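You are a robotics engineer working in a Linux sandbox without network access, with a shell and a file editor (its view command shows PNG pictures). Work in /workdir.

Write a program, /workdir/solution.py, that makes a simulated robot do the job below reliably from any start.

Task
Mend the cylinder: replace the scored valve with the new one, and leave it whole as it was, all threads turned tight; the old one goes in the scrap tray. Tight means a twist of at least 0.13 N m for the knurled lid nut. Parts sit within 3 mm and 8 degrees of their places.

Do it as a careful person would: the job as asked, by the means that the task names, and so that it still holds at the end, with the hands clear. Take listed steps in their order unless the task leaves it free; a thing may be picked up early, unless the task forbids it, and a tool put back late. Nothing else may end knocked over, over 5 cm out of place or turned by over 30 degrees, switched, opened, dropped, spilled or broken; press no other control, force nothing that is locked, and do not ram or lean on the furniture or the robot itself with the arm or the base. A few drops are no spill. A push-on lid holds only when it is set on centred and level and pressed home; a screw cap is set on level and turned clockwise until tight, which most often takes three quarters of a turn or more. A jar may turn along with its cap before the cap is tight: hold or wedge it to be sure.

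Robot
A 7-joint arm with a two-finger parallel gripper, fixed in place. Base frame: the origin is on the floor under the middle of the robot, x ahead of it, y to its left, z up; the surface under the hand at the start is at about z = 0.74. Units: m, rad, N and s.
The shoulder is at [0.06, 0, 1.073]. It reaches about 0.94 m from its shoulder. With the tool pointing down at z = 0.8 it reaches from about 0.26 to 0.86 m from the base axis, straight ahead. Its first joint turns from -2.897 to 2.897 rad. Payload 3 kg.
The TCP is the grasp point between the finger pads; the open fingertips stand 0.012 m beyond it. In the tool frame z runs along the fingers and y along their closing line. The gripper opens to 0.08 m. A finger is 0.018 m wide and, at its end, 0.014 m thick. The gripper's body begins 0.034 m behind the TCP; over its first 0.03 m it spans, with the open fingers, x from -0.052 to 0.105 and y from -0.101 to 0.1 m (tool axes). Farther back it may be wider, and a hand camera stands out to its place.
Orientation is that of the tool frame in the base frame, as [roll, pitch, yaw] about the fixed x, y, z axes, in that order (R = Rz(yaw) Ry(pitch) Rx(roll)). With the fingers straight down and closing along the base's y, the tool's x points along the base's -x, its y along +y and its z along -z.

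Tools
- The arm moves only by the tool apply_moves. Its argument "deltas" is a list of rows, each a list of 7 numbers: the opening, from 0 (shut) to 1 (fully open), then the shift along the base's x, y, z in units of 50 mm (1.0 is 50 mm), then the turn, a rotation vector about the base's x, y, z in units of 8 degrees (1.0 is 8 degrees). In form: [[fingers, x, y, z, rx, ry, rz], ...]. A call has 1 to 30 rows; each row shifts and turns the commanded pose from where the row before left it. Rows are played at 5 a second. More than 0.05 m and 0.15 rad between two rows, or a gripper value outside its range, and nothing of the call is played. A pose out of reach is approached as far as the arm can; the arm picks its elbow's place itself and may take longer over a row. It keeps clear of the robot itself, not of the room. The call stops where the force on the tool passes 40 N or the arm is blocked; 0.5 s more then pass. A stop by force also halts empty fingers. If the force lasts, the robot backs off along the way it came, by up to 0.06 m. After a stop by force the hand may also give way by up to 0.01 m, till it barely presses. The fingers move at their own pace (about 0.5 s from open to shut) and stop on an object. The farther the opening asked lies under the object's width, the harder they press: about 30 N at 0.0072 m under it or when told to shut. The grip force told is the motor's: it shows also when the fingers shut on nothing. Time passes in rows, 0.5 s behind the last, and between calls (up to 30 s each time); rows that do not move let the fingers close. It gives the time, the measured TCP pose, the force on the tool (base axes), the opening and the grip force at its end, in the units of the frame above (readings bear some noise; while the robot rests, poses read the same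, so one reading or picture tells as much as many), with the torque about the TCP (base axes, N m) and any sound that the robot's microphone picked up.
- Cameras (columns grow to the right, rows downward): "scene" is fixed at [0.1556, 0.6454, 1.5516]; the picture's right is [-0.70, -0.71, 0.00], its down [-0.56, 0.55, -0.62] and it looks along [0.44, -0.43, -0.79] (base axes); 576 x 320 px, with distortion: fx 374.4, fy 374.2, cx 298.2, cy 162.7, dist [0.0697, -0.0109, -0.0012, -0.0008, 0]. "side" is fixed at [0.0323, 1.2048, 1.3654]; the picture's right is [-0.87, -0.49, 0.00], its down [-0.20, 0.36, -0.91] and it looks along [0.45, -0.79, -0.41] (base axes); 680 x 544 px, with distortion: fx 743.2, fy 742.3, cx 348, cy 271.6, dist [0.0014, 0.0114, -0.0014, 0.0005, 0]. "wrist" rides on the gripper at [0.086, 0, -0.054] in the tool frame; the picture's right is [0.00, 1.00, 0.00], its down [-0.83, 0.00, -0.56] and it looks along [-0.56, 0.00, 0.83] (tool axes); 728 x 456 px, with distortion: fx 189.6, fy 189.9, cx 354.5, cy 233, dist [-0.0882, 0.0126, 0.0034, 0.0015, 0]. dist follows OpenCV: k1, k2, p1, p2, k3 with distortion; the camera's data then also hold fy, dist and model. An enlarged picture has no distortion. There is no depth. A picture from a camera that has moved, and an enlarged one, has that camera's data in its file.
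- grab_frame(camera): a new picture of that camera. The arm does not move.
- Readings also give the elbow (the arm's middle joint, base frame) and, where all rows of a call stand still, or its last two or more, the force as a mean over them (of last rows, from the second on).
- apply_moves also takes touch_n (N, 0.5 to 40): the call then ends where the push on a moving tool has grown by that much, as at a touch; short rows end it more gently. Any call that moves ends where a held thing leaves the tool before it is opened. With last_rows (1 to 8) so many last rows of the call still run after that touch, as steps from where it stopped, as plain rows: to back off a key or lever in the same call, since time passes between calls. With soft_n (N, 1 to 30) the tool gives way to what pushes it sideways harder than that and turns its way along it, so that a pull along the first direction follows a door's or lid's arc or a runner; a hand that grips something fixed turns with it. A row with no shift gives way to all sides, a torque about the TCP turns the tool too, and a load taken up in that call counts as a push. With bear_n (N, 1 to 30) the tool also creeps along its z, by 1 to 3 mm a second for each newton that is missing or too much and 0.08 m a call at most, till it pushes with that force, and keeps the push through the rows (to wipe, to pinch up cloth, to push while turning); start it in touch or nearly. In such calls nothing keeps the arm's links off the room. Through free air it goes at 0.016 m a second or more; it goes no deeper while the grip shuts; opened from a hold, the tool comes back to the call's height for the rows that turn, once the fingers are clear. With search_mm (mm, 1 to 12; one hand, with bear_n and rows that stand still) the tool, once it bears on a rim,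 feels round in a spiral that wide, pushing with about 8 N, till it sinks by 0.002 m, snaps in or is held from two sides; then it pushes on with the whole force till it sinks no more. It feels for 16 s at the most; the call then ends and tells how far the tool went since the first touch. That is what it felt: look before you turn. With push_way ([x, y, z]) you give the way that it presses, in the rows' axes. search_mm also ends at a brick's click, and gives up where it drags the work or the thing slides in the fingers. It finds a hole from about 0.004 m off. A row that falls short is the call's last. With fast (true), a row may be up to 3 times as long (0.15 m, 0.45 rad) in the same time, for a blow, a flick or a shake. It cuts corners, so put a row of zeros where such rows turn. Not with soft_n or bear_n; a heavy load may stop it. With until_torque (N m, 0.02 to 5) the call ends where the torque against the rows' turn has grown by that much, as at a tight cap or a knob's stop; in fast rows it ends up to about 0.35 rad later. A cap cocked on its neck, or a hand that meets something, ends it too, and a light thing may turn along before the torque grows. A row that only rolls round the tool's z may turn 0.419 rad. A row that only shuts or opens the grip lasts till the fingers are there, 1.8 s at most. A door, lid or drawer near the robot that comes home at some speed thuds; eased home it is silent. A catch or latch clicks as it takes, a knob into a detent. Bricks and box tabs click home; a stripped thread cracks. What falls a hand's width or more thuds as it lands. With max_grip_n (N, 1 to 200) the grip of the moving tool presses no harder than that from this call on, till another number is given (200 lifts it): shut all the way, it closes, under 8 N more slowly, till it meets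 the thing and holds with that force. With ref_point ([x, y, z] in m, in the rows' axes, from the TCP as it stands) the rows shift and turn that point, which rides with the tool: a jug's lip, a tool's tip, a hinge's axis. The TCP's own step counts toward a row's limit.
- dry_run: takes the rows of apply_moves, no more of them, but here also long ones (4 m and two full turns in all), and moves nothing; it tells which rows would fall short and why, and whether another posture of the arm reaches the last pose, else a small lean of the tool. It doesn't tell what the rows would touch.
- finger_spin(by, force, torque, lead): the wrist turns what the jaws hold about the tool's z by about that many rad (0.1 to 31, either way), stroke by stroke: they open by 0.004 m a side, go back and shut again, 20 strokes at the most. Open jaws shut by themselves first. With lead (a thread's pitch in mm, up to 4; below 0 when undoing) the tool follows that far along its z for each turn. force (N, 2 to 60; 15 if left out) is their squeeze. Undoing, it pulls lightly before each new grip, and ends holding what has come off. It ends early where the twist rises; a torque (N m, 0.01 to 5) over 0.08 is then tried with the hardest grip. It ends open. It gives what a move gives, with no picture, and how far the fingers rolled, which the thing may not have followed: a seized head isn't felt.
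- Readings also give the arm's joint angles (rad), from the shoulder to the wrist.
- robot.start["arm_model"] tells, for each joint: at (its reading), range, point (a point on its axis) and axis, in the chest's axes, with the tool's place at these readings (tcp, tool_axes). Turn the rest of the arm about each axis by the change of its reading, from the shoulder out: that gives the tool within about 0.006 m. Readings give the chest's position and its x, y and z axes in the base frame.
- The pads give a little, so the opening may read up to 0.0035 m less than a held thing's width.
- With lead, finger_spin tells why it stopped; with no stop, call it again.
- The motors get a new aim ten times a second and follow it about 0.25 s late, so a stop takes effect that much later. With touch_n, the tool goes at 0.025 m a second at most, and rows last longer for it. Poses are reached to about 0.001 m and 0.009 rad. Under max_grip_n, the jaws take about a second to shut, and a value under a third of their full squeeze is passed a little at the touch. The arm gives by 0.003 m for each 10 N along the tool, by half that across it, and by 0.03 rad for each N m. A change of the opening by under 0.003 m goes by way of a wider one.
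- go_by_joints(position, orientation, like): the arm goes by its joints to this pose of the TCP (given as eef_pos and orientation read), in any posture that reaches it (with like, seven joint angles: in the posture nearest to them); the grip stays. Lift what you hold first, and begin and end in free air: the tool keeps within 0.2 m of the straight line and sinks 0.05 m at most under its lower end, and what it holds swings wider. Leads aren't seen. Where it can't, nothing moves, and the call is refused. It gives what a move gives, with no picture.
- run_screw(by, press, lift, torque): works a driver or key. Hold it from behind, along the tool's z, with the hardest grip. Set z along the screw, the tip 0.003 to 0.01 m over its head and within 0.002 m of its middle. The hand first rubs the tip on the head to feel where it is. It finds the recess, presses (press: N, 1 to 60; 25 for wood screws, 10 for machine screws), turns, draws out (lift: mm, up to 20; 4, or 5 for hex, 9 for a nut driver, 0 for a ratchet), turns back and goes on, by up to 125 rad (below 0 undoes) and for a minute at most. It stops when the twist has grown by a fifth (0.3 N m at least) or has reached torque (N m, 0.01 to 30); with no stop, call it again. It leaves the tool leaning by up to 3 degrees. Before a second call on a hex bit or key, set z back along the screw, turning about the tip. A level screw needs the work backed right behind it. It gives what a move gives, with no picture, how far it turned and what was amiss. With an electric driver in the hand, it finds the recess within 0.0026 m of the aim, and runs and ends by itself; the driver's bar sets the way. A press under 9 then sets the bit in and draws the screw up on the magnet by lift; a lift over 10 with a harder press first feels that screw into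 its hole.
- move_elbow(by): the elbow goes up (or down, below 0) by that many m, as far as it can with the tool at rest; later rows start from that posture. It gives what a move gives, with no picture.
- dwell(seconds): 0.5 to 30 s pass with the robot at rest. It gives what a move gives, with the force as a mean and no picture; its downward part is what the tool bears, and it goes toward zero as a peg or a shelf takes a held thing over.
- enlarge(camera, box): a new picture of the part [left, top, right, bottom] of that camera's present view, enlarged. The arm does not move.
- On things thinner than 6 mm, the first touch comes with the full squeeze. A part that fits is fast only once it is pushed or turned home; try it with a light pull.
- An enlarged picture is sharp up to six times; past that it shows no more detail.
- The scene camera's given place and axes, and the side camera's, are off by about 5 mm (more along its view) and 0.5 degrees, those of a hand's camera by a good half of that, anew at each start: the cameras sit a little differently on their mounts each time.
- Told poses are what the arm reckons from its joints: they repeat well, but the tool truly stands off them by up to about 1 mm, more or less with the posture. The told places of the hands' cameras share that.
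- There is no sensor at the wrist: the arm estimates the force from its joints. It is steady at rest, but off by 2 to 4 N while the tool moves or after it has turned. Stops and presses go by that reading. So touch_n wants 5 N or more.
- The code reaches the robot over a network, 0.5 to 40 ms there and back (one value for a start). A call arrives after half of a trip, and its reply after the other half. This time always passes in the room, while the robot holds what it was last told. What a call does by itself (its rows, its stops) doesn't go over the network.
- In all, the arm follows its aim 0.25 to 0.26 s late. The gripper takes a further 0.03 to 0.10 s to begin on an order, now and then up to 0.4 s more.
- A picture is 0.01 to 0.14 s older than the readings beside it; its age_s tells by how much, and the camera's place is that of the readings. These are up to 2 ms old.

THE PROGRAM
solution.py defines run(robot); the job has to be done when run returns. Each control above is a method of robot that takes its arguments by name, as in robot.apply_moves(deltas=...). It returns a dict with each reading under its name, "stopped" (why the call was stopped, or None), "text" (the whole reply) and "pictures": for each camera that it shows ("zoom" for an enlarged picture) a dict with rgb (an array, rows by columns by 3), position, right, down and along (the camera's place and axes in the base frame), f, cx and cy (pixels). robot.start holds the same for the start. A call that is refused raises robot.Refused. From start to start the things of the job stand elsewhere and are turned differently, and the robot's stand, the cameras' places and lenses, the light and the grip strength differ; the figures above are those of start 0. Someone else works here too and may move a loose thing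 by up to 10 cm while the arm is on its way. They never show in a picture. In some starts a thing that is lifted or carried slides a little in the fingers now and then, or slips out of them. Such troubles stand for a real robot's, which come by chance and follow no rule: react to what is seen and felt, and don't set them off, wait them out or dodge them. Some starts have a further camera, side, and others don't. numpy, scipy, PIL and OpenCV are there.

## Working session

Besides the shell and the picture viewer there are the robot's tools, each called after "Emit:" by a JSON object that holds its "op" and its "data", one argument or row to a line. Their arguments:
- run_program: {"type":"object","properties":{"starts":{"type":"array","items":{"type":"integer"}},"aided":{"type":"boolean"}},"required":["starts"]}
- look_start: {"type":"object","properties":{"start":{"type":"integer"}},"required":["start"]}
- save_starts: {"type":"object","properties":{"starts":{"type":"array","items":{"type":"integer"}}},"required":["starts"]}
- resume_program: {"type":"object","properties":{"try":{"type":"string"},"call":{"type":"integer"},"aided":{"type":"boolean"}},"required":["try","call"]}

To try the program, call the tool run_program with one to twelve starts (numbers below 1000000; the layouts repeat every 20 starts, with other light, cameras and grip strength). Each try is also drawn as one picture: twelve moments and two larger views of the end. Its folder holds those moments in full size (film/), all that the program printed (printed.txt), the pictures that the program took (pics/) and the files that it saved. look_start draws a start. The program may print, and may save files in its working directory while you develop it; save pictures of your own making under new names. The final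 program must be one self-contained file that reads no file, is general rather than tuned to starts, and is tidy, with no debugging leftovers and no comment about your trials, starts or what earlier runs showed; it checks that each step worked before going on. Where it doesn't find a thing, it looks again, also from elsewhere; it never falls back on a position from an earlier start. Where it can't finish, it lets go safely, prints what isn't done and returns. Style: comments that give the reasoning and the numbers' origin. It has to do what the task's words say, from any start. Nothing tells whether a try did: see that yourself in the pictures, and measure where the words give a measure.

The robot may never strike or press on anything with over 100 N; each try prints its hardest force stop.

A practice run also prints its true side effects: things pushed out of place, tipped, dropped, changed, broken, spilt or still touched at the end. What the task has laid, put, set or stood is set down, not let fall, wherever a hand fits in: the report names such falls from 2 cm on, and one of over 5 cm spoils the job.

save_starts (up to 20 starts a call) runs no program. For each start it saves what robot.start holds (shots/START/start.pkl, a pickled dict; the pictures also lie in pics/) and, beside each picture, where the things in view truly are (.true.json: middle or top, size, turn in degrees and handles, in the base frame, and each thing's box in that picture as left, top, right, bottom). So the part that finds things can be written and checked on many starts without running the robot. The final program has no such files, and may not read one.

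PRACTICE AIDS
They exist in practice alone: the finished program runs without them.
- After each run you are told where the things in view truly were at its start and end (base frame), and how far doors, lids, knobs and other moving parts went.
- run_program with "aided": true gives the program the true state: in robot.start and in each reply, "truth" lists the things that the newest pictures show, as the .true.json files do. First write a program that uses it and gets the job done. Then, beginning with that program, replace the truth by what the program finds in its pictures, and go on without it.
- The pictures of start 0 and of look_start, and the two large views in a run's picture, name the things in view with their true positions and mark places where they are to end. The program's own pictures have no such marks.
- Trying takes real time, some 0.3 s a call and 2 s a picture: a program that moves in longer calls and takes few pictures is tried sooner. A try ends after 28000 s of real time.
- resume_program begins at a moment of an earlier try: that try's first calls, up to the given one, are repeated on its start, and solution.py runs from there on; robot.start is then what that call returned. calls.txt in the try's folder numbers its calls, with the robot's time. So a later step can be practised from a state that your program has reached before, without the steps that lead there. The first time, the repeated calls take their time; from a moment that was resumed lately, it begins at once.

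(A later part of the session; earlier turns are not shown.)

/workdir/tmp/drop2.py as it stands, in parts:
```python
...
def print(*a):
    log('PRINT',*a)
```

Emit:
{"op": "run_program", "data": {
  "starts": [62,63,64,65,66,67,68,69,70,71,72,73]
}}

```text
start 62: the program ran to its end; ended at 1388 s after 611 calls; force stops 0; side effects: none; picture: runs/025_start62/film.png
truly, at the start (base frame, m): new valve middle [0.614, 0.282, 0.747], turned 12.0 degrees; green valve chest middle [0.605, 0.395, 0.811], turned -90.0 degrees; valve chest lid middle [0.605, 0.395, 0.824], turned -90.0 degrees; knurled lid nut middle [0.62, 0.366, 0.834], turned -90.0 degrees; knurled lid nut middle [0.59, 0.424, 0.834], turned -90.0 degrees; scrap tray top [0.621, 0.183, 0.744], turned -95.0 degrees; lagged steam cylinder middle [0.605, 0.395, 0.789], turned -90.0 degrees
truly, at the end (base frame, m): new valve middle [0.604, 0.394, 0.809], turned -90.0 degrees; green valve chest middle [0.604, 0.394, 0.811], turned -90.0 degrees; valve chest lid middle [0.604, 0.394, 0.824], turned -90.0 degrees; knurled lid nut middle [0.619, 0.366, 0.834], turned -127.0 degrees; knurled lid nut middle [0.589, 0.424, 0.834], turned -121.0 degrees; scored valve middle [0.623, 0.182, 0.751], turned -90.0 degrees; scrap tray top [0.621, 0.183, 0.744], turned -95.0 degrees; scrap tray middle [0.621, 0.183, 0.746], turned -95.0 degrees; valve chest leaflet middle [0.893, 0.252, 0.873], turned -85.0 degrees; lagged steam cylinder middle [0.604, 0.395, 0.789], turned -90.0 degrees
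The new valve: it needs a new grip before it can be fitted.
The new valve: it slipped out of the fingers.
The new valve: it slipped out of the fingers.
The new valve: it needs a new grip before it can be fitted.
The new valve is in, both nuts are tight and the old valve is in the scrap tray.

start 63: the program ran to its end; ended at 1241 s after 508 calls; force stops 0; side effects: none; picture: runs/025_start63/film.png
truly, at the start (base frame, m): new valve middle [0.543, 0.554, 0.751], turned -23.0 degrees; green valve chest middle [0.605, 0.345, 0.811], turned -90.0 degrees; valve chest lid middle [0.605, 0.345, 0.824], turned -90.0 degrees; knurled lid nut middle [0.62, 0.316, 0.834], turned -90.0 degrees; knurled lid nut middle [0.59, 0.374, 0.834], turned -90.0 degrees; scrap tray top [0.59, 0.158, 0.744], turned -71.0 degrees; lagged steam cylinder middle [0.605, 0.345, 0.789], turned -90.0 degrees
truly, at the end (base frame, m): new valve middle [0.604, 0.345, 0.809], turned -90.0 degrees; green valve chest middle [0.604, 0.345, 0.811], turned -89.0 degrees; valve chest lid middle [0.604, 0.345, 0.824], turned -90.0 degrees; knurled lid nut middle [0.619, 0.316, 0.834], turned -134.0 degrees; knurled lid nut middle [0.589, 0.374, 0.834], turned -121.0 degrees; scored valve middle [0.586, 0.157, 0.751], turned -90.0 degrees; scrap tray top [0.59, 0.158, 0.744], turned -71.0 degrees; scrap tray middle [0.59, 0.158, 0.746], turned -71.0 degrees; lagged steam cylinder middle [0.604, 0.345, 0.789], turned -90.0 degrees; valve chest leaflet middle [0.903, 0.241, 0.873], turned -92.0 degrees
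The new valve is in, both nuts are tight and the old valve is in the scrap tray.

start 64: the program ran to its end; ended at 1256 s after 513 calls; force stops 0; side effects: none; picture: runs/025_start64/film.png
truly, at the start (base frame, m): new valve middle [0.603, 0.393, 0.747], turned 49.0 degrees; green valve chest middle [0.705, 0.345, 0.811], turned -90.0 degrees; valve chest lid middle [0.705, 0.345, 0.824], turned -90.0 degrees; knurled lid nut middle [0.72, 0.316, 0.834], turned -90.0 degrees; knurled lid nut middle [0.69, 0.374, 0.834], turned -90.0 degrees; scrap tray top [0.738, 0.133, 0.744], turned -100.0 degrees; scrap tray middle [0.738, 0.133, 0.746], turned -100.0 degrees
truly, at the end (base frame, m): new valve middle [0.702, 0.345, 0.809], turned -89.0 degrees; green valve chest middle [0.702, 0.345, 0.811], turned -89.0 degrees; valve chest lid middle [0.702, 0.346, 0.824], turned -90.0 degrees; knurled lid nut middle [0.718, 0.317, 0.834], turned -121.0 degrees; knurled lid nut middle [0.687, 0.375, 0.834], turned -115.0 degrees; scored valve middle [0.739, 0.131, 0.751], turned -90.0 degrees; scrap tray top [0.738, 0.133, 0.744], turned -100.0 degrees; scrap tray middle [0.738, 0.133, 0.746], turned -100.0 degrees; valve chest leaflet middle [0.982, 0.21, 0.873], turned -77.0 degrees; lagged steam cylinder middle [0.702, 0.346, 0.789], turned -89.0 degrees
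The new valve: it needs a new grip before it can be fitted.
The new valve is in, both nuts are tight and the old valve is in the scrap tray.

start 65: the program ran to its end; ended at 1361 s after 537 calls; force stops 0; side effects: none; picture: runs/025_start65/film.png
truly, at the start (base frame, m): new valve middle [0.524, 0.152, 0.747], turned -71.0 degrees; green valve chest middle [0.655, 0.295, 0.811], turned -90.0 degrees; valve chest lid middle [0.655, 0.295, 0.824], turned -90.0 degrees; knurled lid nut middle [0.67, 0.266, 0.834], turned -90.0 degrees; knurled lid nut middle [0.64, 0.324, 0.834], turned -90.0 degrees; scrap tray top [0.627, 0.057, 0.744], turned -85.0 degrees; scrap tray middle [0.627, 0.057, 0.746], turned -85.0 degrees
truly, at the end (base frame, m): new valve middle [0.655, 0.294, 0.809], turned -90.0 degrees; green valve chest middle [0.655, 0.294, 0.811], turned -91.0 degrees; valve chest lid middle [0.655, 0.295, 0.824], turned -91.0 degrees; knurled lid nut middle [0.67, 0.266, 0.834], turned -126.0 degrees; knurled lid nut middle [0.64, 0.324, 0.834], turned -133.0 degrees; scored valve middle [0.628, 0.056, 0.751], turned -90.0 degrees; scrap tray top [0.627, 0.057, 0.744], turned -85.0 degrees; scrap tray middle [0.627, 0.057, 0.746], turned -85.0 degrees; lagged steam cylinder middle [0.655, 0.295, 0.789], turned -90.0 degrees; valve chest leaflet middle [0.939, 0.183, 0.873], turned -99.0 degrees
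The nut: it was not felt to resist the twist.
The new valve is in, both nuts are tight and the old valve is in the scrap tray.

start 66: the program ran to its end; ended at 1275 s after 540 calls; force stops 0; side effects: none; picture: runs/025_start66/film.png
truly, at the start (base frame, m): new valve middle [0.68, -0.386, 0.747], turned 51.0 degrees; green valve chest middle [0.601, -0.255, 0.811], turned -135.0 degrees; valve chest lid middle [0.601, -0.255, 0.824], turned -135.0 degrees; knurled lid nut middle [0.591, -0.286, 0.834], turned -135.0 degrees; knurled lid nut middle [0.611, -0.223, 0.834], turned -135.0 degrees; scrap tray top [0.454, -0.413, 0.744], turned -156.0 degrees; scrap tray middle [0.454, -0.413, 0.746], turned -156.0 degrees; lagged steam cylinder middle [0.601, -0.255, 0.789], turned -135.0 degrees
truly, at the end (base frame, m): new valve middle [0.599, -0.251, 0.809], turned -134.0 degrees; green valve chest middle [0.599, -0.252, 0.811], turned -135.0 degrees; valve chest lid middle [0.598, -0.251, 0.824], turned -134.0 degrees; knurled lid nut middle [0.589, -0.283, 0.834], turned -163.0 degrees; knurled lid nut middle [0.608, -0.22, 0.834], turned -160.0 degrees; scored valve middle [0.448, -0.415, 0.751], turned -136.0 degrees; scrap tray top [0.454, -0.413, 0.744], turned -156.0 degrees; scrap tray middle [0.454, -0.413, 0.746], turned -156.0 degrees; lagged steam cylinder middle [0.599, -0.251, 0.789], turned -134.0 degrees; valve chest leaflet middle [0.726, -0.546, 0.873], turned -133.0 degrees
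The new valve: it needs a new grip before it can be fitted.
The new valve is in, both nuts are tight and the old valve is in the scrap tray.

start 67: the program ran to its end; ended at 1223 s after 511 calls; force stops 0; side effects: none; picture: runs/025_start67/film.png
truly, at the start (base frame, m): new valve middle [0.661, 0.559, 0.751], turned -86.0 degrees; green valve chest middle [0.655, 0.295, 0.811], turned -90.0 degrees; valve chest lid middle [0.655, 0.295, 0.824], turned -90.0 degrees; knurled lid nut middle [0.67, 0.266, 0.834], turned -90.0 degrees; knurled lid nut middle [0.64, 0.324, 0.834], turned -90.0 degrees; scrap tray top [0.628, 0.038, 0.744], turned -56.0 degrees; scrap tray middle [0.628, 0.038, 0.746], turned -56.0 degrees; lagged steam cylinder middle [0.655, 0.295, 0.789], turned -90.0 degrees
truly, at the end (base frame, m): new valve middle [0.654, 0.295, 0.809], turned -90.0 degrees; green valve chest middle [0.654, 0.294, 0.811], turned -90.0 degrees; valve chest lid middle [0.654, 0.295, 0.824], turned -90.0 degrees; knurled lid nut middle [0.669, 0.266, 0.834], turned -122.0 degrees; knurled lid nut middle [0.639, 0.324, 0.834], turned -122.0 degrees; scored valve middle [0.631, 0.034, 0.751], turned -90.0 degrees; scrap tray top [0.628, 0.038, 0.744], turned -56.0 degrees; scrap tray middle [0.628, 0.038, 0.746], turned -56.0 degrees; lagged steam cylinder middle [0.654, 0.295, 0.789], turned -90.0 degrees; valve chest leaflet middle [0.933, 0.147, 0.873], turned -82.0 degrees
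The new valve: it needs a new grip before it can be fitted.
The new valve is in, both nuts are tight and the old valve is in the scrap tray.

start 68: the program ran to its end; ended at 1215 s after 486 calls; force stops 0; side effects: none; picture: runs/025_start68/film.png
truly, at the start (base frame, m): new valve middle [0.598, 0.417, 0.747], turned -13.0 degrees; green valve chest middle [0.705, 0.345, 0.811], turned -90.0 degrees; valve chest lid middle [0.705, 0.345, 0.824], turned -90.0 degrees; knurled lid nut middle [0.72, 0.316, 0.834], turned -90.0 degrees; knurled lid nut middle [0.69, 0.374, 0.834], turned -90.0 degrees; scrap tray top [0.677, 0.138, 0.744], turned -102.0 degrees
truly, at the end (base frame, m): new valve middle [0.704, 0.345, 0.809], turned 90.0 degrees; green valve chest middle [0.704, 0.345, 0.811], turned -90.0 degrees; valve chest lid middle [0.704, 0.345, 0.824], turned -90.0 degrees; knurled lid nut middle [0.719, 0.316, 0.834], turned -128.0 degrees; knurled lid nut middle [0.689, 0.374, 0.834], turned -132.0 degrees; scored valve middle [0.678, 0.133, 0.751], turned -90.0 degrees; scrap tray top [0.677, 0.138, 0.744], turned -102.0 degrees; scrap tray middle [0.677, 0.138, 0.746], turned -102.0 degrees; lagged steam cylinder middle [0.704, 0.345, 0.789], turned -90.0 degrees; valve chest leaflet middle [0.983, 0.198, 0.873], turned -97.0 degrees
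The new valve is in, both nuts are tight and the old valve is in the scrap tray.

start 69: the program ran to its end; ended at 1204 s after 508 calls; force stops 0; side effects: none; picture: runs/025_start69/film.png
truly, at the start (base frame, m): new valve middle [0.59, 0.508, 0.751], turned 5.0 degrees; green valve chest middle [0.655, 0.295, 0.811], turned -90.0 degrees; valve chest lid middle [0.655, 0.295, 0.824], turned -90.0 degrees; knurled lid nut middle [0.67, 0.266, 0.834], turned -90.0 degrees; knurled lid nut middle [0.64, 0.324, 0.834], turned -90.0 degrees; scrap tray top [0.641, 0.111, 0.744], turned -104.0 degrees
truly, at the end (base frame, m): new valve middle [0.653, 0.295, 0.809], turned 90.0 degrees; green valve chest middle [0.654, 0.295, 0.811], turned -90.0 degrees; valve chest lid middle [0.653, 0.294, 0.824], turned -90.0 degrees; knurled lid nut middle [0.668, 0.266, 0.834], turned -121.0 degrees; knurled lid nut middle [0.638, 0.324, 0.834], turned -120.0 degrees; scored valve middle [0.639, 0.107, 0.751], turned -91.0 degrees; scrap tray top [0.641, 0.111, 0.744], turned -104.0 degrees; scrap tray middle [0.641, 0.111, 0.746], turned -104.0 degrees; lagged steam cylinder middle [0.653, 0.295, 0.789], turned -90.0 degrees; valve chest leaflet middle [0.976, 0.178, 0.873], turned -91.0 degrees
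The nut: it is no longer where it was.
The new valve is in, both nuts are tight and the old valve is in the scrap tray.

start 70: the program ran to its end; ended at 1349 s after 549 calls; force stops 0; side effects: none; picture: runs/025_start70/film.png
truly, at the start (base frame, m): new valve middle [0.648, 0.263, 0.747], turned -123.0 degrees; green valve chest middle [0.605, 0.395, 0.811], turned -90.0 degrees; valve chest lid middle [0.605, 0.395, 0.824], turned -90.0 degrees; knurled lid nut middle [0.62, 0.366, 0.834], turned -90.0 degrees; knurled lid nut middle [0.59, 0.424, 0.834], turned -90.0 degrees; scrap tray top [0.583, 0.146, 0.744], turned -108.0 degrees
truly, at the end (base frame, m): new valve middle [0.602, 0.395, 0.809], turned -89.0 degrees; green valve chest middle [0.603, 0.395, 0.811], turned -89.0 degrees; valve chest lid middle [0.603, 0.395, 0.824], turned -89.0 degrees; knurled lid nut middle [0.618, 0.367, 0.834], turned -115.0 degrees; knurled lid nut middle [0.587, 0.424, 0.834], turned -129.0 degrees; scored valve middle [0.583, 0.14, 0.751], turned -90.0 degrees; scrap tray top [0.583, 0.146, 0.744], turned -108.0 degrees; scrap tray middle [0.583, 0.146, 0.746], turned -108.0 degrees; lagged steam cylinder middle [0.602, 0.395, 0.789], turned -89.0 degrees; valve chest leaflet middle [0.913, 0.254, 0.873], turned -88.0 degrees
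The nut: it was not felt to resist the twist.
The new valve is in, both nuts are tight and the old valve is in the scrap tray.

start 71: the program ran to its end; ended at 1201 s after 489 calls; force stops 0; side effects: none; picture: runs/025_start71/film.png
truly, at the start (base frame, m): new valve middle [0.694, 0.576, 0.751], turned -124.0 degrees; green valve chest middle [0.705, 0.395, 0.811], turned -90.0 degrees; valve chest lid middle [0.705, 0.395, 0.824], turned -90.0 degrees; knurled lid nut middle [0.72, 0.366, 0.834], turned -90.0 degrees; knurled lid nut middle [0.69, 0.424, 0.834], turned -90.0 degrees; scrap tray top [0.684, 0.154, 0.744], turned -100.0 degrees
truly, at the end (base frame, m): new valve middle [0.703, 0.395, 0.809], turned 91.0 degrees; green valve chest middle [0.704, 0.395, 0.811], turned -90.0 degrees; valve chest lid middle [0.703, 0.396, 0.824], turned -90.0 degrees; knurled lid nut middle [0.719, 0.366, 0.834], turned -127.0 degrees; knurled lid nut middle [0.688, 0.424, 0.834], turned -131.0 degrees; scored valve middle [0.685, 0.153, 0.751], turned -90.0 degrees; scrap tray top [0.684, 0.154, 0.744], turned -100.0 degrees; scrap tray middle [0.684, 0.154, 0.746], turned -100.0 degrees; lagged steam cylinder middle [0.703, 0.395, 0.789], turned -90.0 degrees; valve chest leaflet middle [1.004, 0.256, 0.873], turned -91.0 degrees
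The new valve: it needs a new grip before it can be fitted.
The new valve: it slipped out of the fingers.
The new valve is in, both nuts are tight and the old valve is in the scrap tray.

start 72: the program ran to its end; ended at 1208 s after 492 calls; force stops 0; side effects: none; picture: runs/025_start72/film.png
truly, at the start (base frame, m): new valve middle [0.498, 0.446, 0.747], turned -162.0 degrees; green valve chest middle [0.655, 0.345, 0.811], turned -90.0 degrees; valve chest lid middle [0.655, 0.345, 0.824], turned -90.0 degrees; knurled lid nut middle [0.67, 0.316, 0.834], turned -90.0 degrees; knurled lid nut middle [0.64, 0.374, 0.834], turned -90.0 degrees; scrap tray top [0.694, 0.164, 0.744], turned -88.0 degrees; lagged steam cylinder middle [0.655, 0.345, 0.789], turned -90.0 degrees
truly, at the end (base frame, m): new valve middle [0.653, 0.345, 0.809], turned -90.0 degrees; green valve chest middle [0.653, 0.345, 0.811], turned -90.0 degrees; valve chest lid middle [0.653, 0.345, 0.824], turned -90.0 degrees; knurled lid nut middle [0.668, 0.316, 0.834], turned -118.0 degrees; knurled lid nut middle [0.638, 0.374, 0.834], turned -114.0 degrees; scored valve middle [0.694, 0.158, 0.751], turned -90.0 degrees; scrap tray top [0.694, 0.164, 0.744], turned -88.0 degrees; scrap tray middle [0.694, 0.164, 0.746], turned -88.0 degrees; lagged steam cylinder middle [0.653, 0.345, 0.789], turned -90.0 degrees; valve chest leaflet middle [0.934, 0.195, 0.873], turned -95.0 degrees
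The new valve is in, both nuts are tight and the old valve is in the scrap tray.

start 73: the program ran to its end; ended at 1197 s after 480 calls; force stops 0; side effects: none; picture: runs/025_start73/film.png
truly, at the start (base frame, m): new valve middle [0.619, 0.533, 0.751], turned -115.0 degrees; green valve chest middle [0.605, 0.295, 0.811], turned -90.0 degrees; valve chest lid middle [0.605, 0.295, 0.824], turned -90.0 degrees; knurled lid nut middle [0.62, 0.266, 0.834], turned -90.0 degrees; knurled lid nut middle [0.59, 0.324, 0.834], turned -90.0 degrees; scrap tray top [0.615, 0.086, 0.744], turned -110.0 degrees
truly, at the end (base frame, m): new valve middle [0.603, 0.295, 0.809], turned -90.0 degrees; green valve chest middle [0.603, 0.295, 0.811], turned -90.0 degrees; valve chest lid middle [0.603, 0.295, 0.824], turned -90.0 degrees; knurled lid nut middle [0.618, 0.266, 0.834], turned -113.0 degrees; knurled lid nut middle [0.588, 0.324, 0.834], turned -119.0 degrees; scored valve middle [0.618, 0.081, 0.751], turned -90.0 degrees; scrap tray top [0.615, 0.086, 0.744], turned -110.0 degrees; scrap tray middle [0.615, 0.086, 0.746], turned -110.0 degrees; lagged steam cylinder middle [0.603, 0.295, 0.789], turned -90.0 degrees; valve chest leaflet middle [0.887, 0.212, 0.873], turned -93.0 degrees
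The new valve is in, both nuts are tight and the old valve is in the scrap tray.
```

View /workdir/runs/025_start62/film.png

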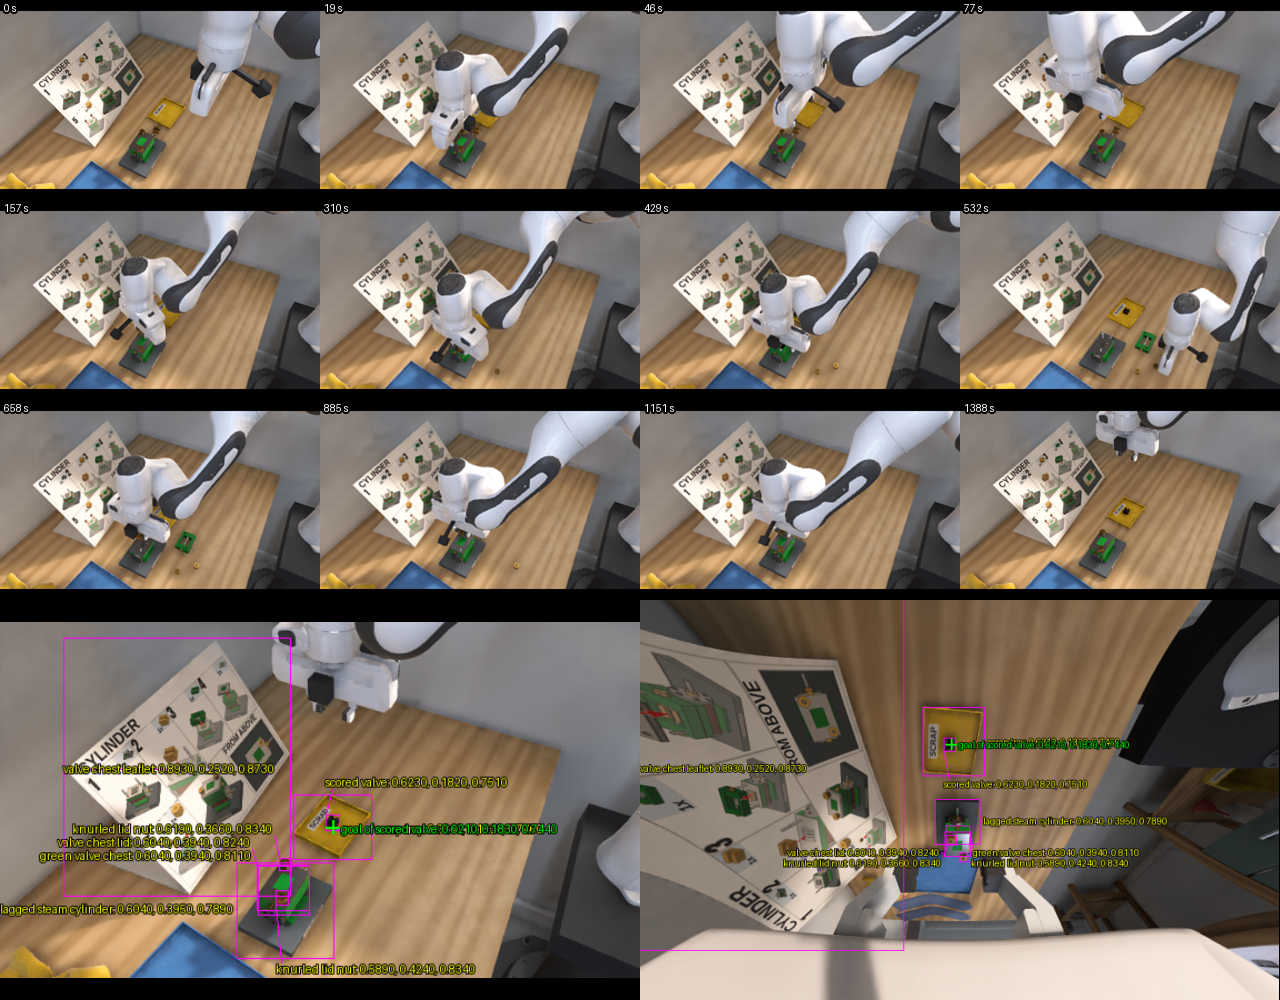

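```bash
cd /workdir && cp -r src src_v4 && cp solution.py tmp/solution_v4.py && ls runs/025_start62 | head; head -c 600 runs/025_start62/calls.txt; echo; grep -il "crack" runs/02[2-5]*/*.txt; grep -ho "heard: [a-z ]*" runs/02[245]*/*.txt | sort | uniq -c; grep -l "leant" runs/02[245]*/*.txt
```

```text
calls.txt
film
film.png
pics
printed.txt
solution.py
1 1.1 s dwell
2 1.1 s grab_frame
3 2.1 s dwell
4 2.1 s enlarge
5 3.0 s apply_moves
6 4.3 s apply_moves
7 5.3 s dwell
8 5.4 s enlarge
9 7.8 s apply_moves
10 8.8 s dwell
11 8.8 s enlarge
12 12.5 s apply_moves
13 13.6 s dwell
14 13.6 s enlarge
15 17.6 s apply_moves
16 18.6 s dwell
17 18.7 s enlarge
18 21.3 s apply_moves
19 22.3 s dwell
20 22.4 s enlarge
21 25.0 s apply_moves
22 26.1 s dwell
23 26.1 s enlarge
24 27.2 s apply_moves
25 27.9 s apply_moves
26 31.1 s apply_moves
27 32.2 s apply_moves
28 33.1 s apply_moves
29 40.3 s apply_moves
30 43.2 s apply_moves
31 44.2 s dwell
32 44.2 s grab_frame

      6 heard: thud
```

Emit:
{"op": "run_program", "data": {
  "starts": [74,75,76,77,78,79,80,81,1002,2007,3013,4019]
}}

```text
start 74: the program ran to its end; ended at 1224 s after 510 calls; force stops 0; side effects: none; picture: runs/026_start74/film.png
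truly, at the start (base frame, m): new valve middle [0.536, 0.496, 0.747], turned -2.0 degrees; green valve chest middle [0.705, 0.295, 0.811], turned -90.0 degrees; valve chest lid middle [0.705, 0.295, 0.824], turned -90.0 degrees; knurled lid nut middle [0.72, 0.266, 0.834], turned -90.0 degrees; knurled lid nut middle [0.69, 0.324, 0.834], turned -90.0 degrees; scrap tray top [0.723, 0.091, 0.744], turned -110.0 degrees; lagged steam cylinder middle [0.705, 0.295, 0.789], turned -90.0 degrees
truly, at the end (base frame, m): new valve middle [0.704, 0.295, 0.809], turned -90.0 degrees; green valve chest middle [0.704, 0.294, 0.811], turned -90.0 degrees; valve chest lid middle [0.704, 0.295, 0.824], turned -90.0 degrees; knurled lid nut middle [0.719, 0.266, 0.834], turned -118.0 degrees; knurled lid nut middle [0.689, 0.324, 0.834], turned -119.0 degrees; scored valve middle [0.726, 0.086, 0.751], turned -91.0 degrees; scrap tray top [0.723, 0.091, 0.744], turned -110.0 degrees; scrap tray middle [0.723, 0.091, 0.746], turned -110.0 degrees; lagged steam cylinder middle [0.704, 0.295, 0.789], turned -90.0 degrees; valve chest leaflet middle [0.996, 0.204, 0.873], turned -94.0 degrees
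The new valve is in, both nuts are tight and the old valve is in the scrap tray.

start 75: the program ran to its end; ended at 1356 s after 530 calls; force stops 0; side effects: none; picture: runs/026_start75/film.png
truly, at the start (base frame, m): new valve middle [0.605, 0.461, 0.751], turned 58.0 degrees; green valve chest middle [0.655, 0.245, 0.811], turned -90.0 degrees; valve chest lid middle [0.655, 0.245, 0.824], turned -90.0 degrees; knurled lid nut middle [0.67, 0.216, 0.834], turned -90.0 degrees; knurled lid nut middle [0.64, 0.274, 0.834], turned -90.0 degrees; scrap tray top [0.685, 0.06, 0.744], turned -125.0 degrees
truly, at the end (base frame, m): new valve middle [0.652, 0.245, 0.809], turned 90.0 degrees; green valve chest middle [0.652, 0.244, 0.811], turned -90.0 degrees; valve chest lid middle [0.652, 0.244, 0.824], turned -90.0 degrees; knurled lid nut middle [0.667, 0.215, 0.834], turned -121.0 degrees; knurled lid nut middle [0.637, 0.273, 0.834], turned -116.0 degrees; scored valve middle [0.685, 0.054, 0.751], turned -91.0 degrees; scrap tray top [0.685, 0.06, 0.744], turned -125.0 degrees; scrap tray middle [0.685, 0.06, 0.746], turned -125.0 degrees; lagged steam cylinder middle [0.652, 0.244, 0.789], turned -90.0 degrees; valve chest leaflet middle [0.948, 0.157, 0.873], turned -87.0 degrees
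The nut: it was not felt to resist the twist.
The new valve is in, both nuts are tight and the old valve is in the scrap tray.

start 76: the program ran to its end; ended at 1363 s after 626 calls; force stops 0; side effects: none; picture: runs/026_start76/film.png
truly, at the start (base frame, m): new valve middle [0.511, 0.493, 0.747], turned -16.0 degrees; green valve chest middle [0.605, 0.395, 0.811], turned -90.0 degrees; valve chest lid middle [0.605, 0.395, 0.824], turned -90.0 degrees; knurled lid nut middle [0.62, 0.366, 0.834], turned -90.0 degrees; knurled lid nut middle [0.59, 0.424, 0.834], turned -90.0 degrees; scrap tray top [0.645, 0.196, 0.744], turned -105.0 degrees
truly, at the end (base frame, m): new valve middle [0.601, 0.395, 0.809], turned -90.0 degrees; green valve chest middle [0.601, 0.394, 0.811], turned -90.0 degrees; valve chest lid middle [0.602, 0.394, 0.824], turned -89.0 degrees; knurled lid nut middle [0.616, 0.365, 0.834], turned -112.0 degrees; knurled lid nut middle [0.586, 0.423, 0.834], turned -127.0 degrees; scored valve middle [0.644, 0.19, 0.751], turned -90.0 degrees; scrap tray top [0.645, 0.196, 0.744], turned -105.0 degrees; scrap tray middle [0.645, 0.196, 0.746], turned -105.0 degrees; lagged steam cylinder middle [0.601, 0.394, 0.789], turned -90.0 degrees; valve chest leaflet middle [0.907, 0.299, 0.873], turned -85.0 degrees
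The lid: it does not go down into its place.
The nut: it slipped out of the fingers.
The new valve is in, both nuts are tight and the old valve is in the scrap tray.

start 77: the program ran to its end; ended at 1223 s after 492 calls; force stops 0; side effects: none; picture: runs/026_start77/film.png
truly, at the start (base frame, m): new valve middle [0.57, 0.496, 0.751], turned 66.0 degrees; green valve chest middle [0.605, 0.295, 0.811], turned -90.0 degrees; valve chest lid middle [0.605, 0.295, 0.824], turned -90.0 degrees; knurled lid nut middle [0.62, 0.266, 0.834], turned -90.0 degrees; knurled lid nut middle [0.59, 0.324, 0.834], turned -90.0 degrees; scrap tray top [0.616, 0.107, 0.744], turned -80.0 degrees; scrap tray middle [0.616, 0.107, 0.746], turned -80.0 degrees
truly, at the end (base frame, m): new valve middle [0.603, 0.295, 0.809], turned 89.0 degrees; green valve chest middle [0.604, 0.295, 0.811], turned -90.0 degrees; valve chest lid middle [0.604, 0.295, 0.824], turned -90.0 degrees; knurled lid nut middle [0.618, 0.265, 0.834], turned -120.0 degrees; knurled lid nut middle [0.588, 0.324, 0.834], turned -120.0 degrees; scored valve middle [0.619, 0.105, 0.751], turned -91.0 degrees; scrap tray top [0.616, 0.107, 0.744], turned -80.0 degrees; scrap tray middle [0.616, 0.107, 0.746], turned -80.0 degrees; lagged steam cylinder middle [0.603, 0.294, 0.789], turned -90.0 degrees; valve chest leaflet middle [0.922, 0.156, 0.873], turned -88.0 degrees
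The new valve is in, both nuts are tight and the old valve is in the scrap tray.

start 78: the program ran to its end; ended at 1442 s after 548 calls; force stops 0; side effects: none; picture: runs/026_start78/film.png
truly, at the start (base frame, m): new valve middle [0.096, 0.715, 0.751], turned 109.0 degrees; green valve chest middle [0.29, 0.636, 0.811], turned -45.0 degrees; valve chest lid middle [0.29, 0.636, 0.824], turned -45.0 degrees; knurled lid nut middle [0.321, 0.626, 0.834], turned -45.0 degrees; knurled lid nut middle [0.259, 0.646, 0.834], turned -45.0 degrees; scrap tray top [0.468, 0.518, 0.744], turned -37.0 degrees; lagged steam cylinder middle [0.29, 0.636, 0.789], turned -45.0 degrees
truly, at the end (base frame, m): new valve middle [0.289, 0.636, 0.809], turned 135.0 degrees; green valve chest middle [0.29, 0.635, 0.811], turned -46.0 degrees; valve chest lid middle [0.289, 0.636, 0.824], turned -45.0 degrees; knurled lid nut middle [0.32, 0.626, 0.834], turned -90.0 degrees; knurled lid nut middle [0.258, 0.646, 0.834], turned -75.0 degrees; scored valve middle [0.467, 0.514, 0.751], turned -45.0 degrees; scrap tray top [0.468, 0.518, 0.744], turned -37.0 degrees; scrap tray middle [0.468, 0.518, 0.746], turned -37.0 degrees; lagged steam cylinder middle [0.289, 0.636, 0.789], turned -45.0 degrees; valve chest leaflet middle [0.576, 0.749, 0.873], turned -39.0 degrees
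The nut: it was not felt to resist the twist.
The new valve is in, both nuts are tight and the old valve is in the scrap tray.

start 79: the program ran to its end; ended at 1229 s after 511 calls; force stops 0; side effects: none; picture: runs/026_start79/film.png
truly, at the start (base frame, m): new valve middle [0.618, -0.092, 0.747], turned 31.0 degrees; green valve chest middle [0.707, -0.149, 0.811], turned -135.0 degrees; valve chest lid middle [0.707, -0.149, 0.824], turned -135.0 degrees; knurled lid nut middle [0.697, -0.18, 0.834], turned -135.0 degrees; knurled lid nut middle [0.717, -0.118, 0.834], turned -135.0 degrees; scrap tray top [0.56, -0.306, 0.744], turned -132.0 degrees; scrap tray middle [0.56, -0.306, 0.746], turned -132.0 degrees
truly, at the end (base frame, m): new valve middle [0.707, -0.149, 0.809], turned -135.0 degrees; green valve chest middle [0.706, -0.148, 0.811], turned -135.0 degrees; valve chest lid middle [0.707, -0.148, 0.824], turned -135.0 degrees; knurled lid nut middle [0.697, -0.179, 0.834], turned -166.0 degrees; knurled lid nut middle [0.716, -0.117, 0.834], turned -169.0 degrees; scored valve middle [0.559, -0.307, 0.751], turned -135.0 degrees; scrap tray top [0.56, -0.306, 0.744], turned -132.0 degrees; scrap tray middle [0.56, -0.306, 0.746], turned -132.0 degrees; lagged steam cylinder middle [0.707, -0.148, 0.789], turned -135.0 degrees; valve chest leaflet middle [0.816, -0.45, 0.873], turned -132.0 degrees
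The new valve: it needs a new grip before it can be fitted.
The new valve is in, both nuts are tight and the old valve is in the scrap tray.

start 80: the program ran to its end; ended at 1657 s after 660 calls; force stops 0; side effects: none; picture: runs/026_start80/film.png
truly, at the start (base frame, m): new valve middle [0.59, 0.543, 0.751], turned -131.0 degrees; green valve chest middle [0.605, 0.345, 0.811], turned -90.0 degrees; valve chest lid middle [0.605, 0.345, 0.824], turned -90.0 degrees; knurled lid nut middle [0.62, 0.316, 0.834], turned -90.0 degrees; knurled lid nut middle [0.59, 0.374, 0.834], turned -90.0 degrees; scrap tray top [0.582, 0.105, 0.744], turned -99.0 degrees
truly, at the end (base frame, m): new valve middle [0.601, 0.345, 0.809], turned -90.0 degrees; green valve chest middle [0.601, 0.345, 0.811], turned -90.0 degrees; valve chest lid middle [0.602, 0.345, 0.824], turned -91.0 degrees; knurled lid nut middle [0.616, 0.316, 0.834], turned -126.0 degrees; knurled lid nut middle [0.587, 0.374, 0.834], turned -128.0 degrees; scored valve middle [0.584, 0.104, 0.751], turned -90.0 degrees; scrap tray top [0.582, 0.105, 0.744], turned -99.0 degrees; scrap tray middle [0.582, 0.105, 0.746], turned -99.0 degrees; lagged steam cylinder middle [0.601, 0.345, 0.789], turned -90.0 degrees; valve chest leaflet middle [0.921, 0.235, 0.873], turned -91.0 degrees
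The nut: it was not felt to resist the twist.
The nut: it was not felt to resist the twist.
The nut: it was not felt to resist the twist.
The new valve is in, both nuts are tight and the old valve is in the scrap tray.

start 81: the program ran to its end; ended at 1269 s after 515 calls; force stops 0; side effects: none; picture: runs/026_start81/film.png
truly, at the start (base frame, m): new valve middle [0.619, 0.662, 0.753], turned 35.0 degrees; green valve chest middle [0.605, 0.395, 0.811], turned -90.0 degrees; valve chest lid middle [0.605, 0.395, 0.824], turned -90.0 degrees; knurled lid nut middle [0.62, 0.366, 0.834], turned -90.0 degrees; knurled lid nut middle [0.59, 0.424, 0.834], turned -90.0 degrees; scrap tray top [0.644, 0.193, 0.744], turned -91.0 degrees; lagged steam cylinder middle [0.605, 0.395, 0.789], turned -90.0 degrees
truly, at the end (base frame, m): new valve middle [0.603, 0.396, 0.809], turned 91.0 degrees; green valve chest middle [0.603, 0.396, 0.811], turned -89.0 degrees; valve chest lid middle [0.603, 0.396, 0.824], turned -89.0 degrees; knurled lid nut middle [0.618, 0.367, 0.834], turned -125.0 degrees; knurled lid nut middle [0.588, 0.425, 0.834], turned -139.0 degrees; scored valve middle [0.644, 0.19, 0.751], turned -90.0 degrees; scrap tray top [0.644, 0.193, 0.744], turned -91.0 degrees; scrap tray middle [0.644, 0.193, 0.746], turned -91.0 degrees; lagged steam cylinder middle [0.603, 0.396, 0.789], turned -89.0 degrees; valve chest leaflet middle [0.923, 0.268, 0.873], turned -91.0 degrees
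The new valve: it needs a new grip before it can be fitted.
The new valve is in, both nuts are tight and the old valve is in the scrap tray.

start 1002: the program ran to its end; ended at 1428 s after 605 calls; force stops 0; side effects: none; picture: runs/026_start1002/film.png
truly, at the start (base frame, m): new valve middle [0.614, 0.282, 0.747], turned 12.0 degrees; green valve chest middle [0.605, 0.395, 0.811], turned -90.0 degrees; valve chest lid middle [0.605, 0.395, 0.824], turned -90.0 degrees; knurled lid nut middle [0.62, 0.366, 0.834], turned -90.0 degrees; knurled lid nut middle [0.59, 0.424, 0.834], turned -90.0 degrees; scrap tray top [0.621, 0.183, 0.744], turned -95.0 degrees; scrap tray middle [0.621, 0.183, 0.746], turned -95.0 degrees
truly, at the end (base frame, m): new valve middle [0.603, 0.395, 0.809], turned -90.0 degrees; green valve chest middle [0.603, 0.394, 0.811], turned -90.0 degrees; valve chest lid middle [0.603, 0.394, 0.824], turned -90.0 degrees; knurled lid nut middle [0.618, 0.365, 0.834], turned -125.0 degrees; knurled lid nut middle [0.588, 0.423, 0.834], turned -120.0 degrees; scored valve middle [0.622, 0.178, 0.751], turned -90.0 degrees; scrap tray top [0.621, 0.183, 0.744], turned -95.0 degrees; scrap tray middle [0.621, 0.183, 0.746], turned -95.0 degrees; valve chest leaflet middle [0.893, 0.252, 0.873], turned -85.0 degrees; lagged steam cylinder middle [0.603, 0.394, 0.789], turned -90.0 degrees
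The chest: it slipped out of the fingers.
The new valve: it is no longer where it was.
The new valve: it needs a new grip before it can be fitted.
The nut: it was not felt to resist the twist.
The new valve is in, both nuts are tight and the old valve is in the scrap tray.

start 2007: the program ran to its end; ended at 1211 s after 507 calls; force stops 0; side effects: none; picture: runs/026_start2007/film.png
truly, at the start (base frame, m): new valve middle [0.661, 0.559, 0.751], turned -86.0 degrees; green valve chest middle [0.655, 0.295, 0.811], turned -90.0 degrees; valve chest lid middle [0.655, 0.295, 0.824], turned -90.0 degrees; knurled lid nut middle [0.67, 0.266, 0.834], turned -90.0 degrees; knurled lid nut middle [0.64, 0.324, 0.834], turned -90.0 degrees; scrap tray top [0.628, 0.038, 0.744], turned -55.0 degrees; lagged steam cylinder middle [0.655, 0.295, 0.789], turned -90.0 degrees
truly, at the end (base frame, m): new valve middle [0.655, 0.296, 0.809], turned -90.0 degrees; green valve chest middle [0.654, 0.296, 0.811], turned -90.0 degrees; valve chest lid middle [0.654, 0.296, 0.824], turned -90.0 degrees; knurled lid nut middle [0.67, 0.267, 0.834], turned -133.0 degrees; knurled lid nut middle [0.64, 0.325, 0.834], turned -123.0 degrees; scored valve middle [0.626, 0.031, 0.751], turned -90.0 degrees; scrap tray top [0.628, 0.038, 0.744], turned -55.0 degrees; scrap tray middle [0.628, 0.038, 0.746], turned -55.0 degrees; lagged steam cylinder middle [0.655, 0.296, 0.789], turned -90.0 degrees; valve chest leaflet middle [0.933, 0.147, 0.873], turned -82.0 degrees
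The new valve: it needs a new grip before it can be fitted.
The new valve: it slipped out of the fingers.
The new valve is in, both nuts are tight and the old valve is in the scrap tray.

start 3013: the program ran to its end; ended at 1255 s after 521 calls; force stops 0; side effects: none; picture: runs/026_start3013/film.png
truly, at the start (base frame, m): new valve middle [0.619, 0.533, 0.751], turned -115.0 degrees; green valve chest middle [0.605, 0.295, 0.811], turned -90.0 degrees; valve chest lid middle [0.605, 0.295, 0.824], turned -90.0 degrees; knurled lid nut middle [0.62, 0.266, 0.834], turned -90.0 degrees; knurled lid nut middle [0.59, 0.324, 0.834], turned -90.0 degrees; scrap tray top [0.615, 0.086, 0.744], turned -110.0 degrees; scrap tray middle [0.615, 0.086, 0.746], turned -110.0 degrees; lagged steam cylinder middle [0.605, 0.295, 0.789], turned -90.0 degrees
truly, at the end (base frame, m): new valve middle [0.603, 0.295, 0.809], turned -90.0 degrees; green valve chest middle [0.603, 0.295, 0.811], turned -90.0 degrees; valve chest lid middle [0.603, 0.295, 0.824], turned -90.0 degrees; knurled lid nut middle [0.618, 0.266, 0.834], turned -123.0 degrees; knurled lid nut middle [0.588, 0.324, 0.834], turned -124.0 degrees; scored valve middle [0.617, 0.084, 0.751], turned -90.0 degrees; scrap tray top [0.615, 0.086, 0.744], turned -110.0 degrees; scrap tray middle [0.615, 0.086, 0.746], turned -110.0 degrees; lagged steam cylinder middle [0.603, 0.295, 0.789], turned -90.0 degrees; valve chest leaflet middle [0.887, 0.212, 0.873], turned -93.0 degrees
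The new valve is in, both nuts are tight and the old valve is in the scrap tray.

start 4019: the program ran to its end; ended at 1233 s after 508 calls; force stops 0; side effects: none; picture: runs/026_start4019/film.png
truly, at the start (base frame, m): new valve middle [0.618, -0.092, 0.747], turned 31.0 degrees; green valve chest middle [0.707, -0.148, 0.811], turned -135.0 degrees; valve chest lid middle [0.707, -0.148, 0.824], turned -135.0 degrees; knurled lid nut middle [0.697, -0.18, 0.834], turned -135.0 degrees; knurled lid nut middle [0.717, -0.117, 0.834], turned -135.0 degrees; scrap tray top [0.56, -0.305, 0.744], turned -132.0 degrees; scrap tray middle [0.56, -0.305, 0.746], turned -132.0 degrees; lagged steam cylinder middle [0.707, -0.148, 0.789], turned -135.0 degrees
truly, at the end (base frame, m): new valve middle [0.705, -0.148, 0.809], turned 45.0 degrees; green valve chest middle [0.705, -0.148, 0.811], turned -136.0 degrees; valve chest lid middle [0.705, -0.148, 0.824], turned -136.0 degrees; knurled lid nut middle [0.695, -0.179, 0.834], turned -173.0 degrees; knurled lid nut middle [0.715, -0.117, 0.834], turned -178.0 degrees; scored valve middle [0.559, -0.309, 0.751], turned -135.0 degrees; scrap tray top [0.56, -0.305, 0.744], turned -132.0 degrees; scrap tray middle [0.56, -0.305, 0.746], turned -132.0 degrees; lagged steam cylinder middle [0.705, -0.148, 0.789], turned -135.0 degrees; valve chest leaflet middle [0.816, -0.45, 0.873], turned -132.0 degrees
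The new valve: it needs a new grip before it can be fitted.
The new valve is in, both nuts are tight and the old valve is in the scrap tray.
```

```bash
cd /workdir && wc -l solution.py && python3 -c "import ast;ast.parse(open('solution.py').read());print('parses')" && cmp solution.py tmp/solution_v4.py && echo same; grep -nE "open\(|imwrite|imread|pickle|truth|np\.load|np\.save" solution.py; ls -t runs | head -5; ls runs/026_start76
```

```text
1591 solution.py
parses
same
026_start80
026_start1002
026_start78
026_start76
026_start75
calls.txt
film
film.png
pics
printed.txt
solution.py
```

View /workdir/runs/026_start76/film.png

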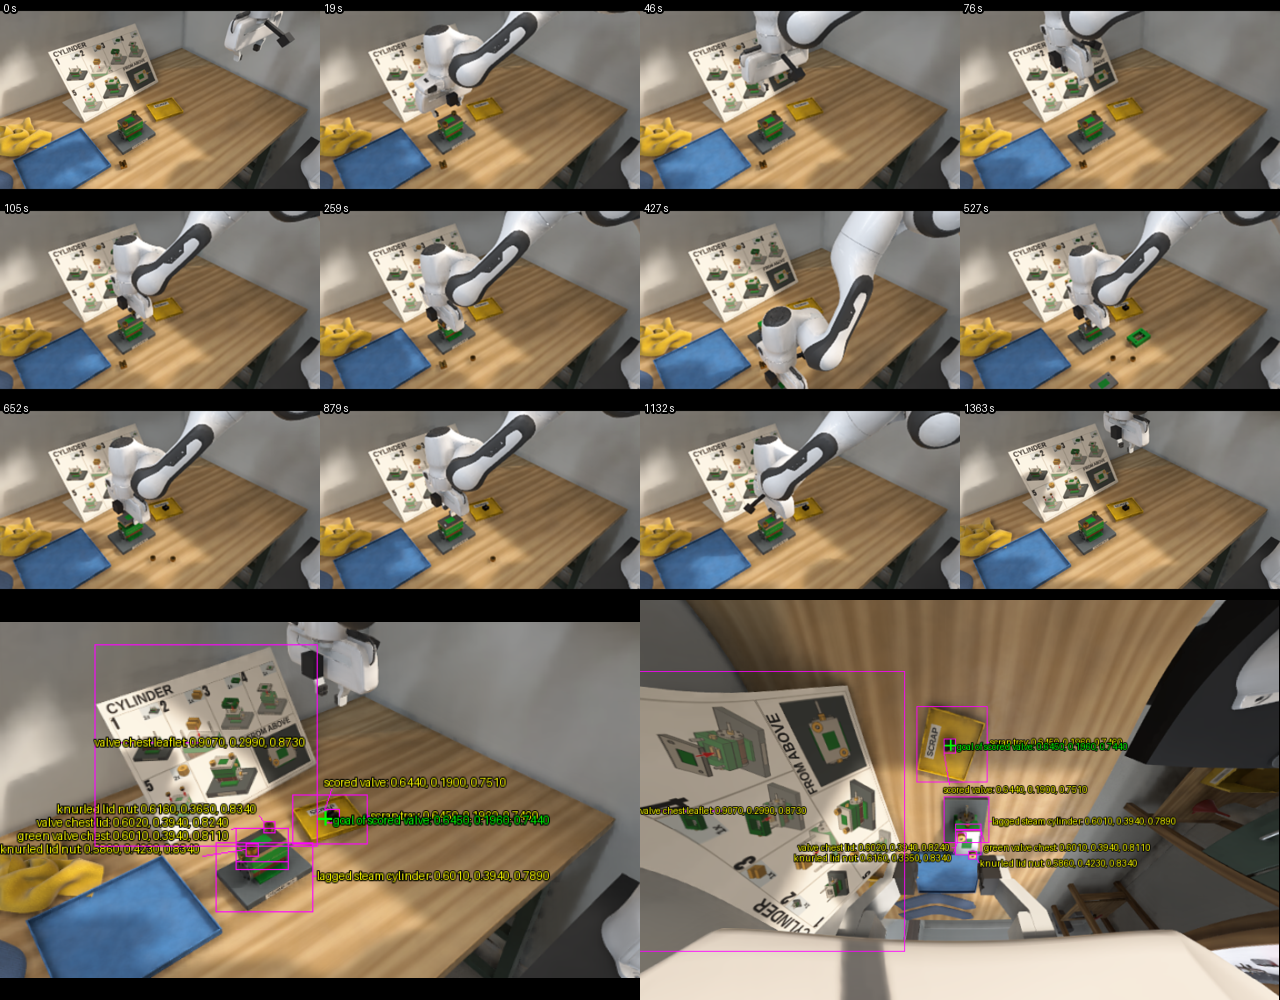

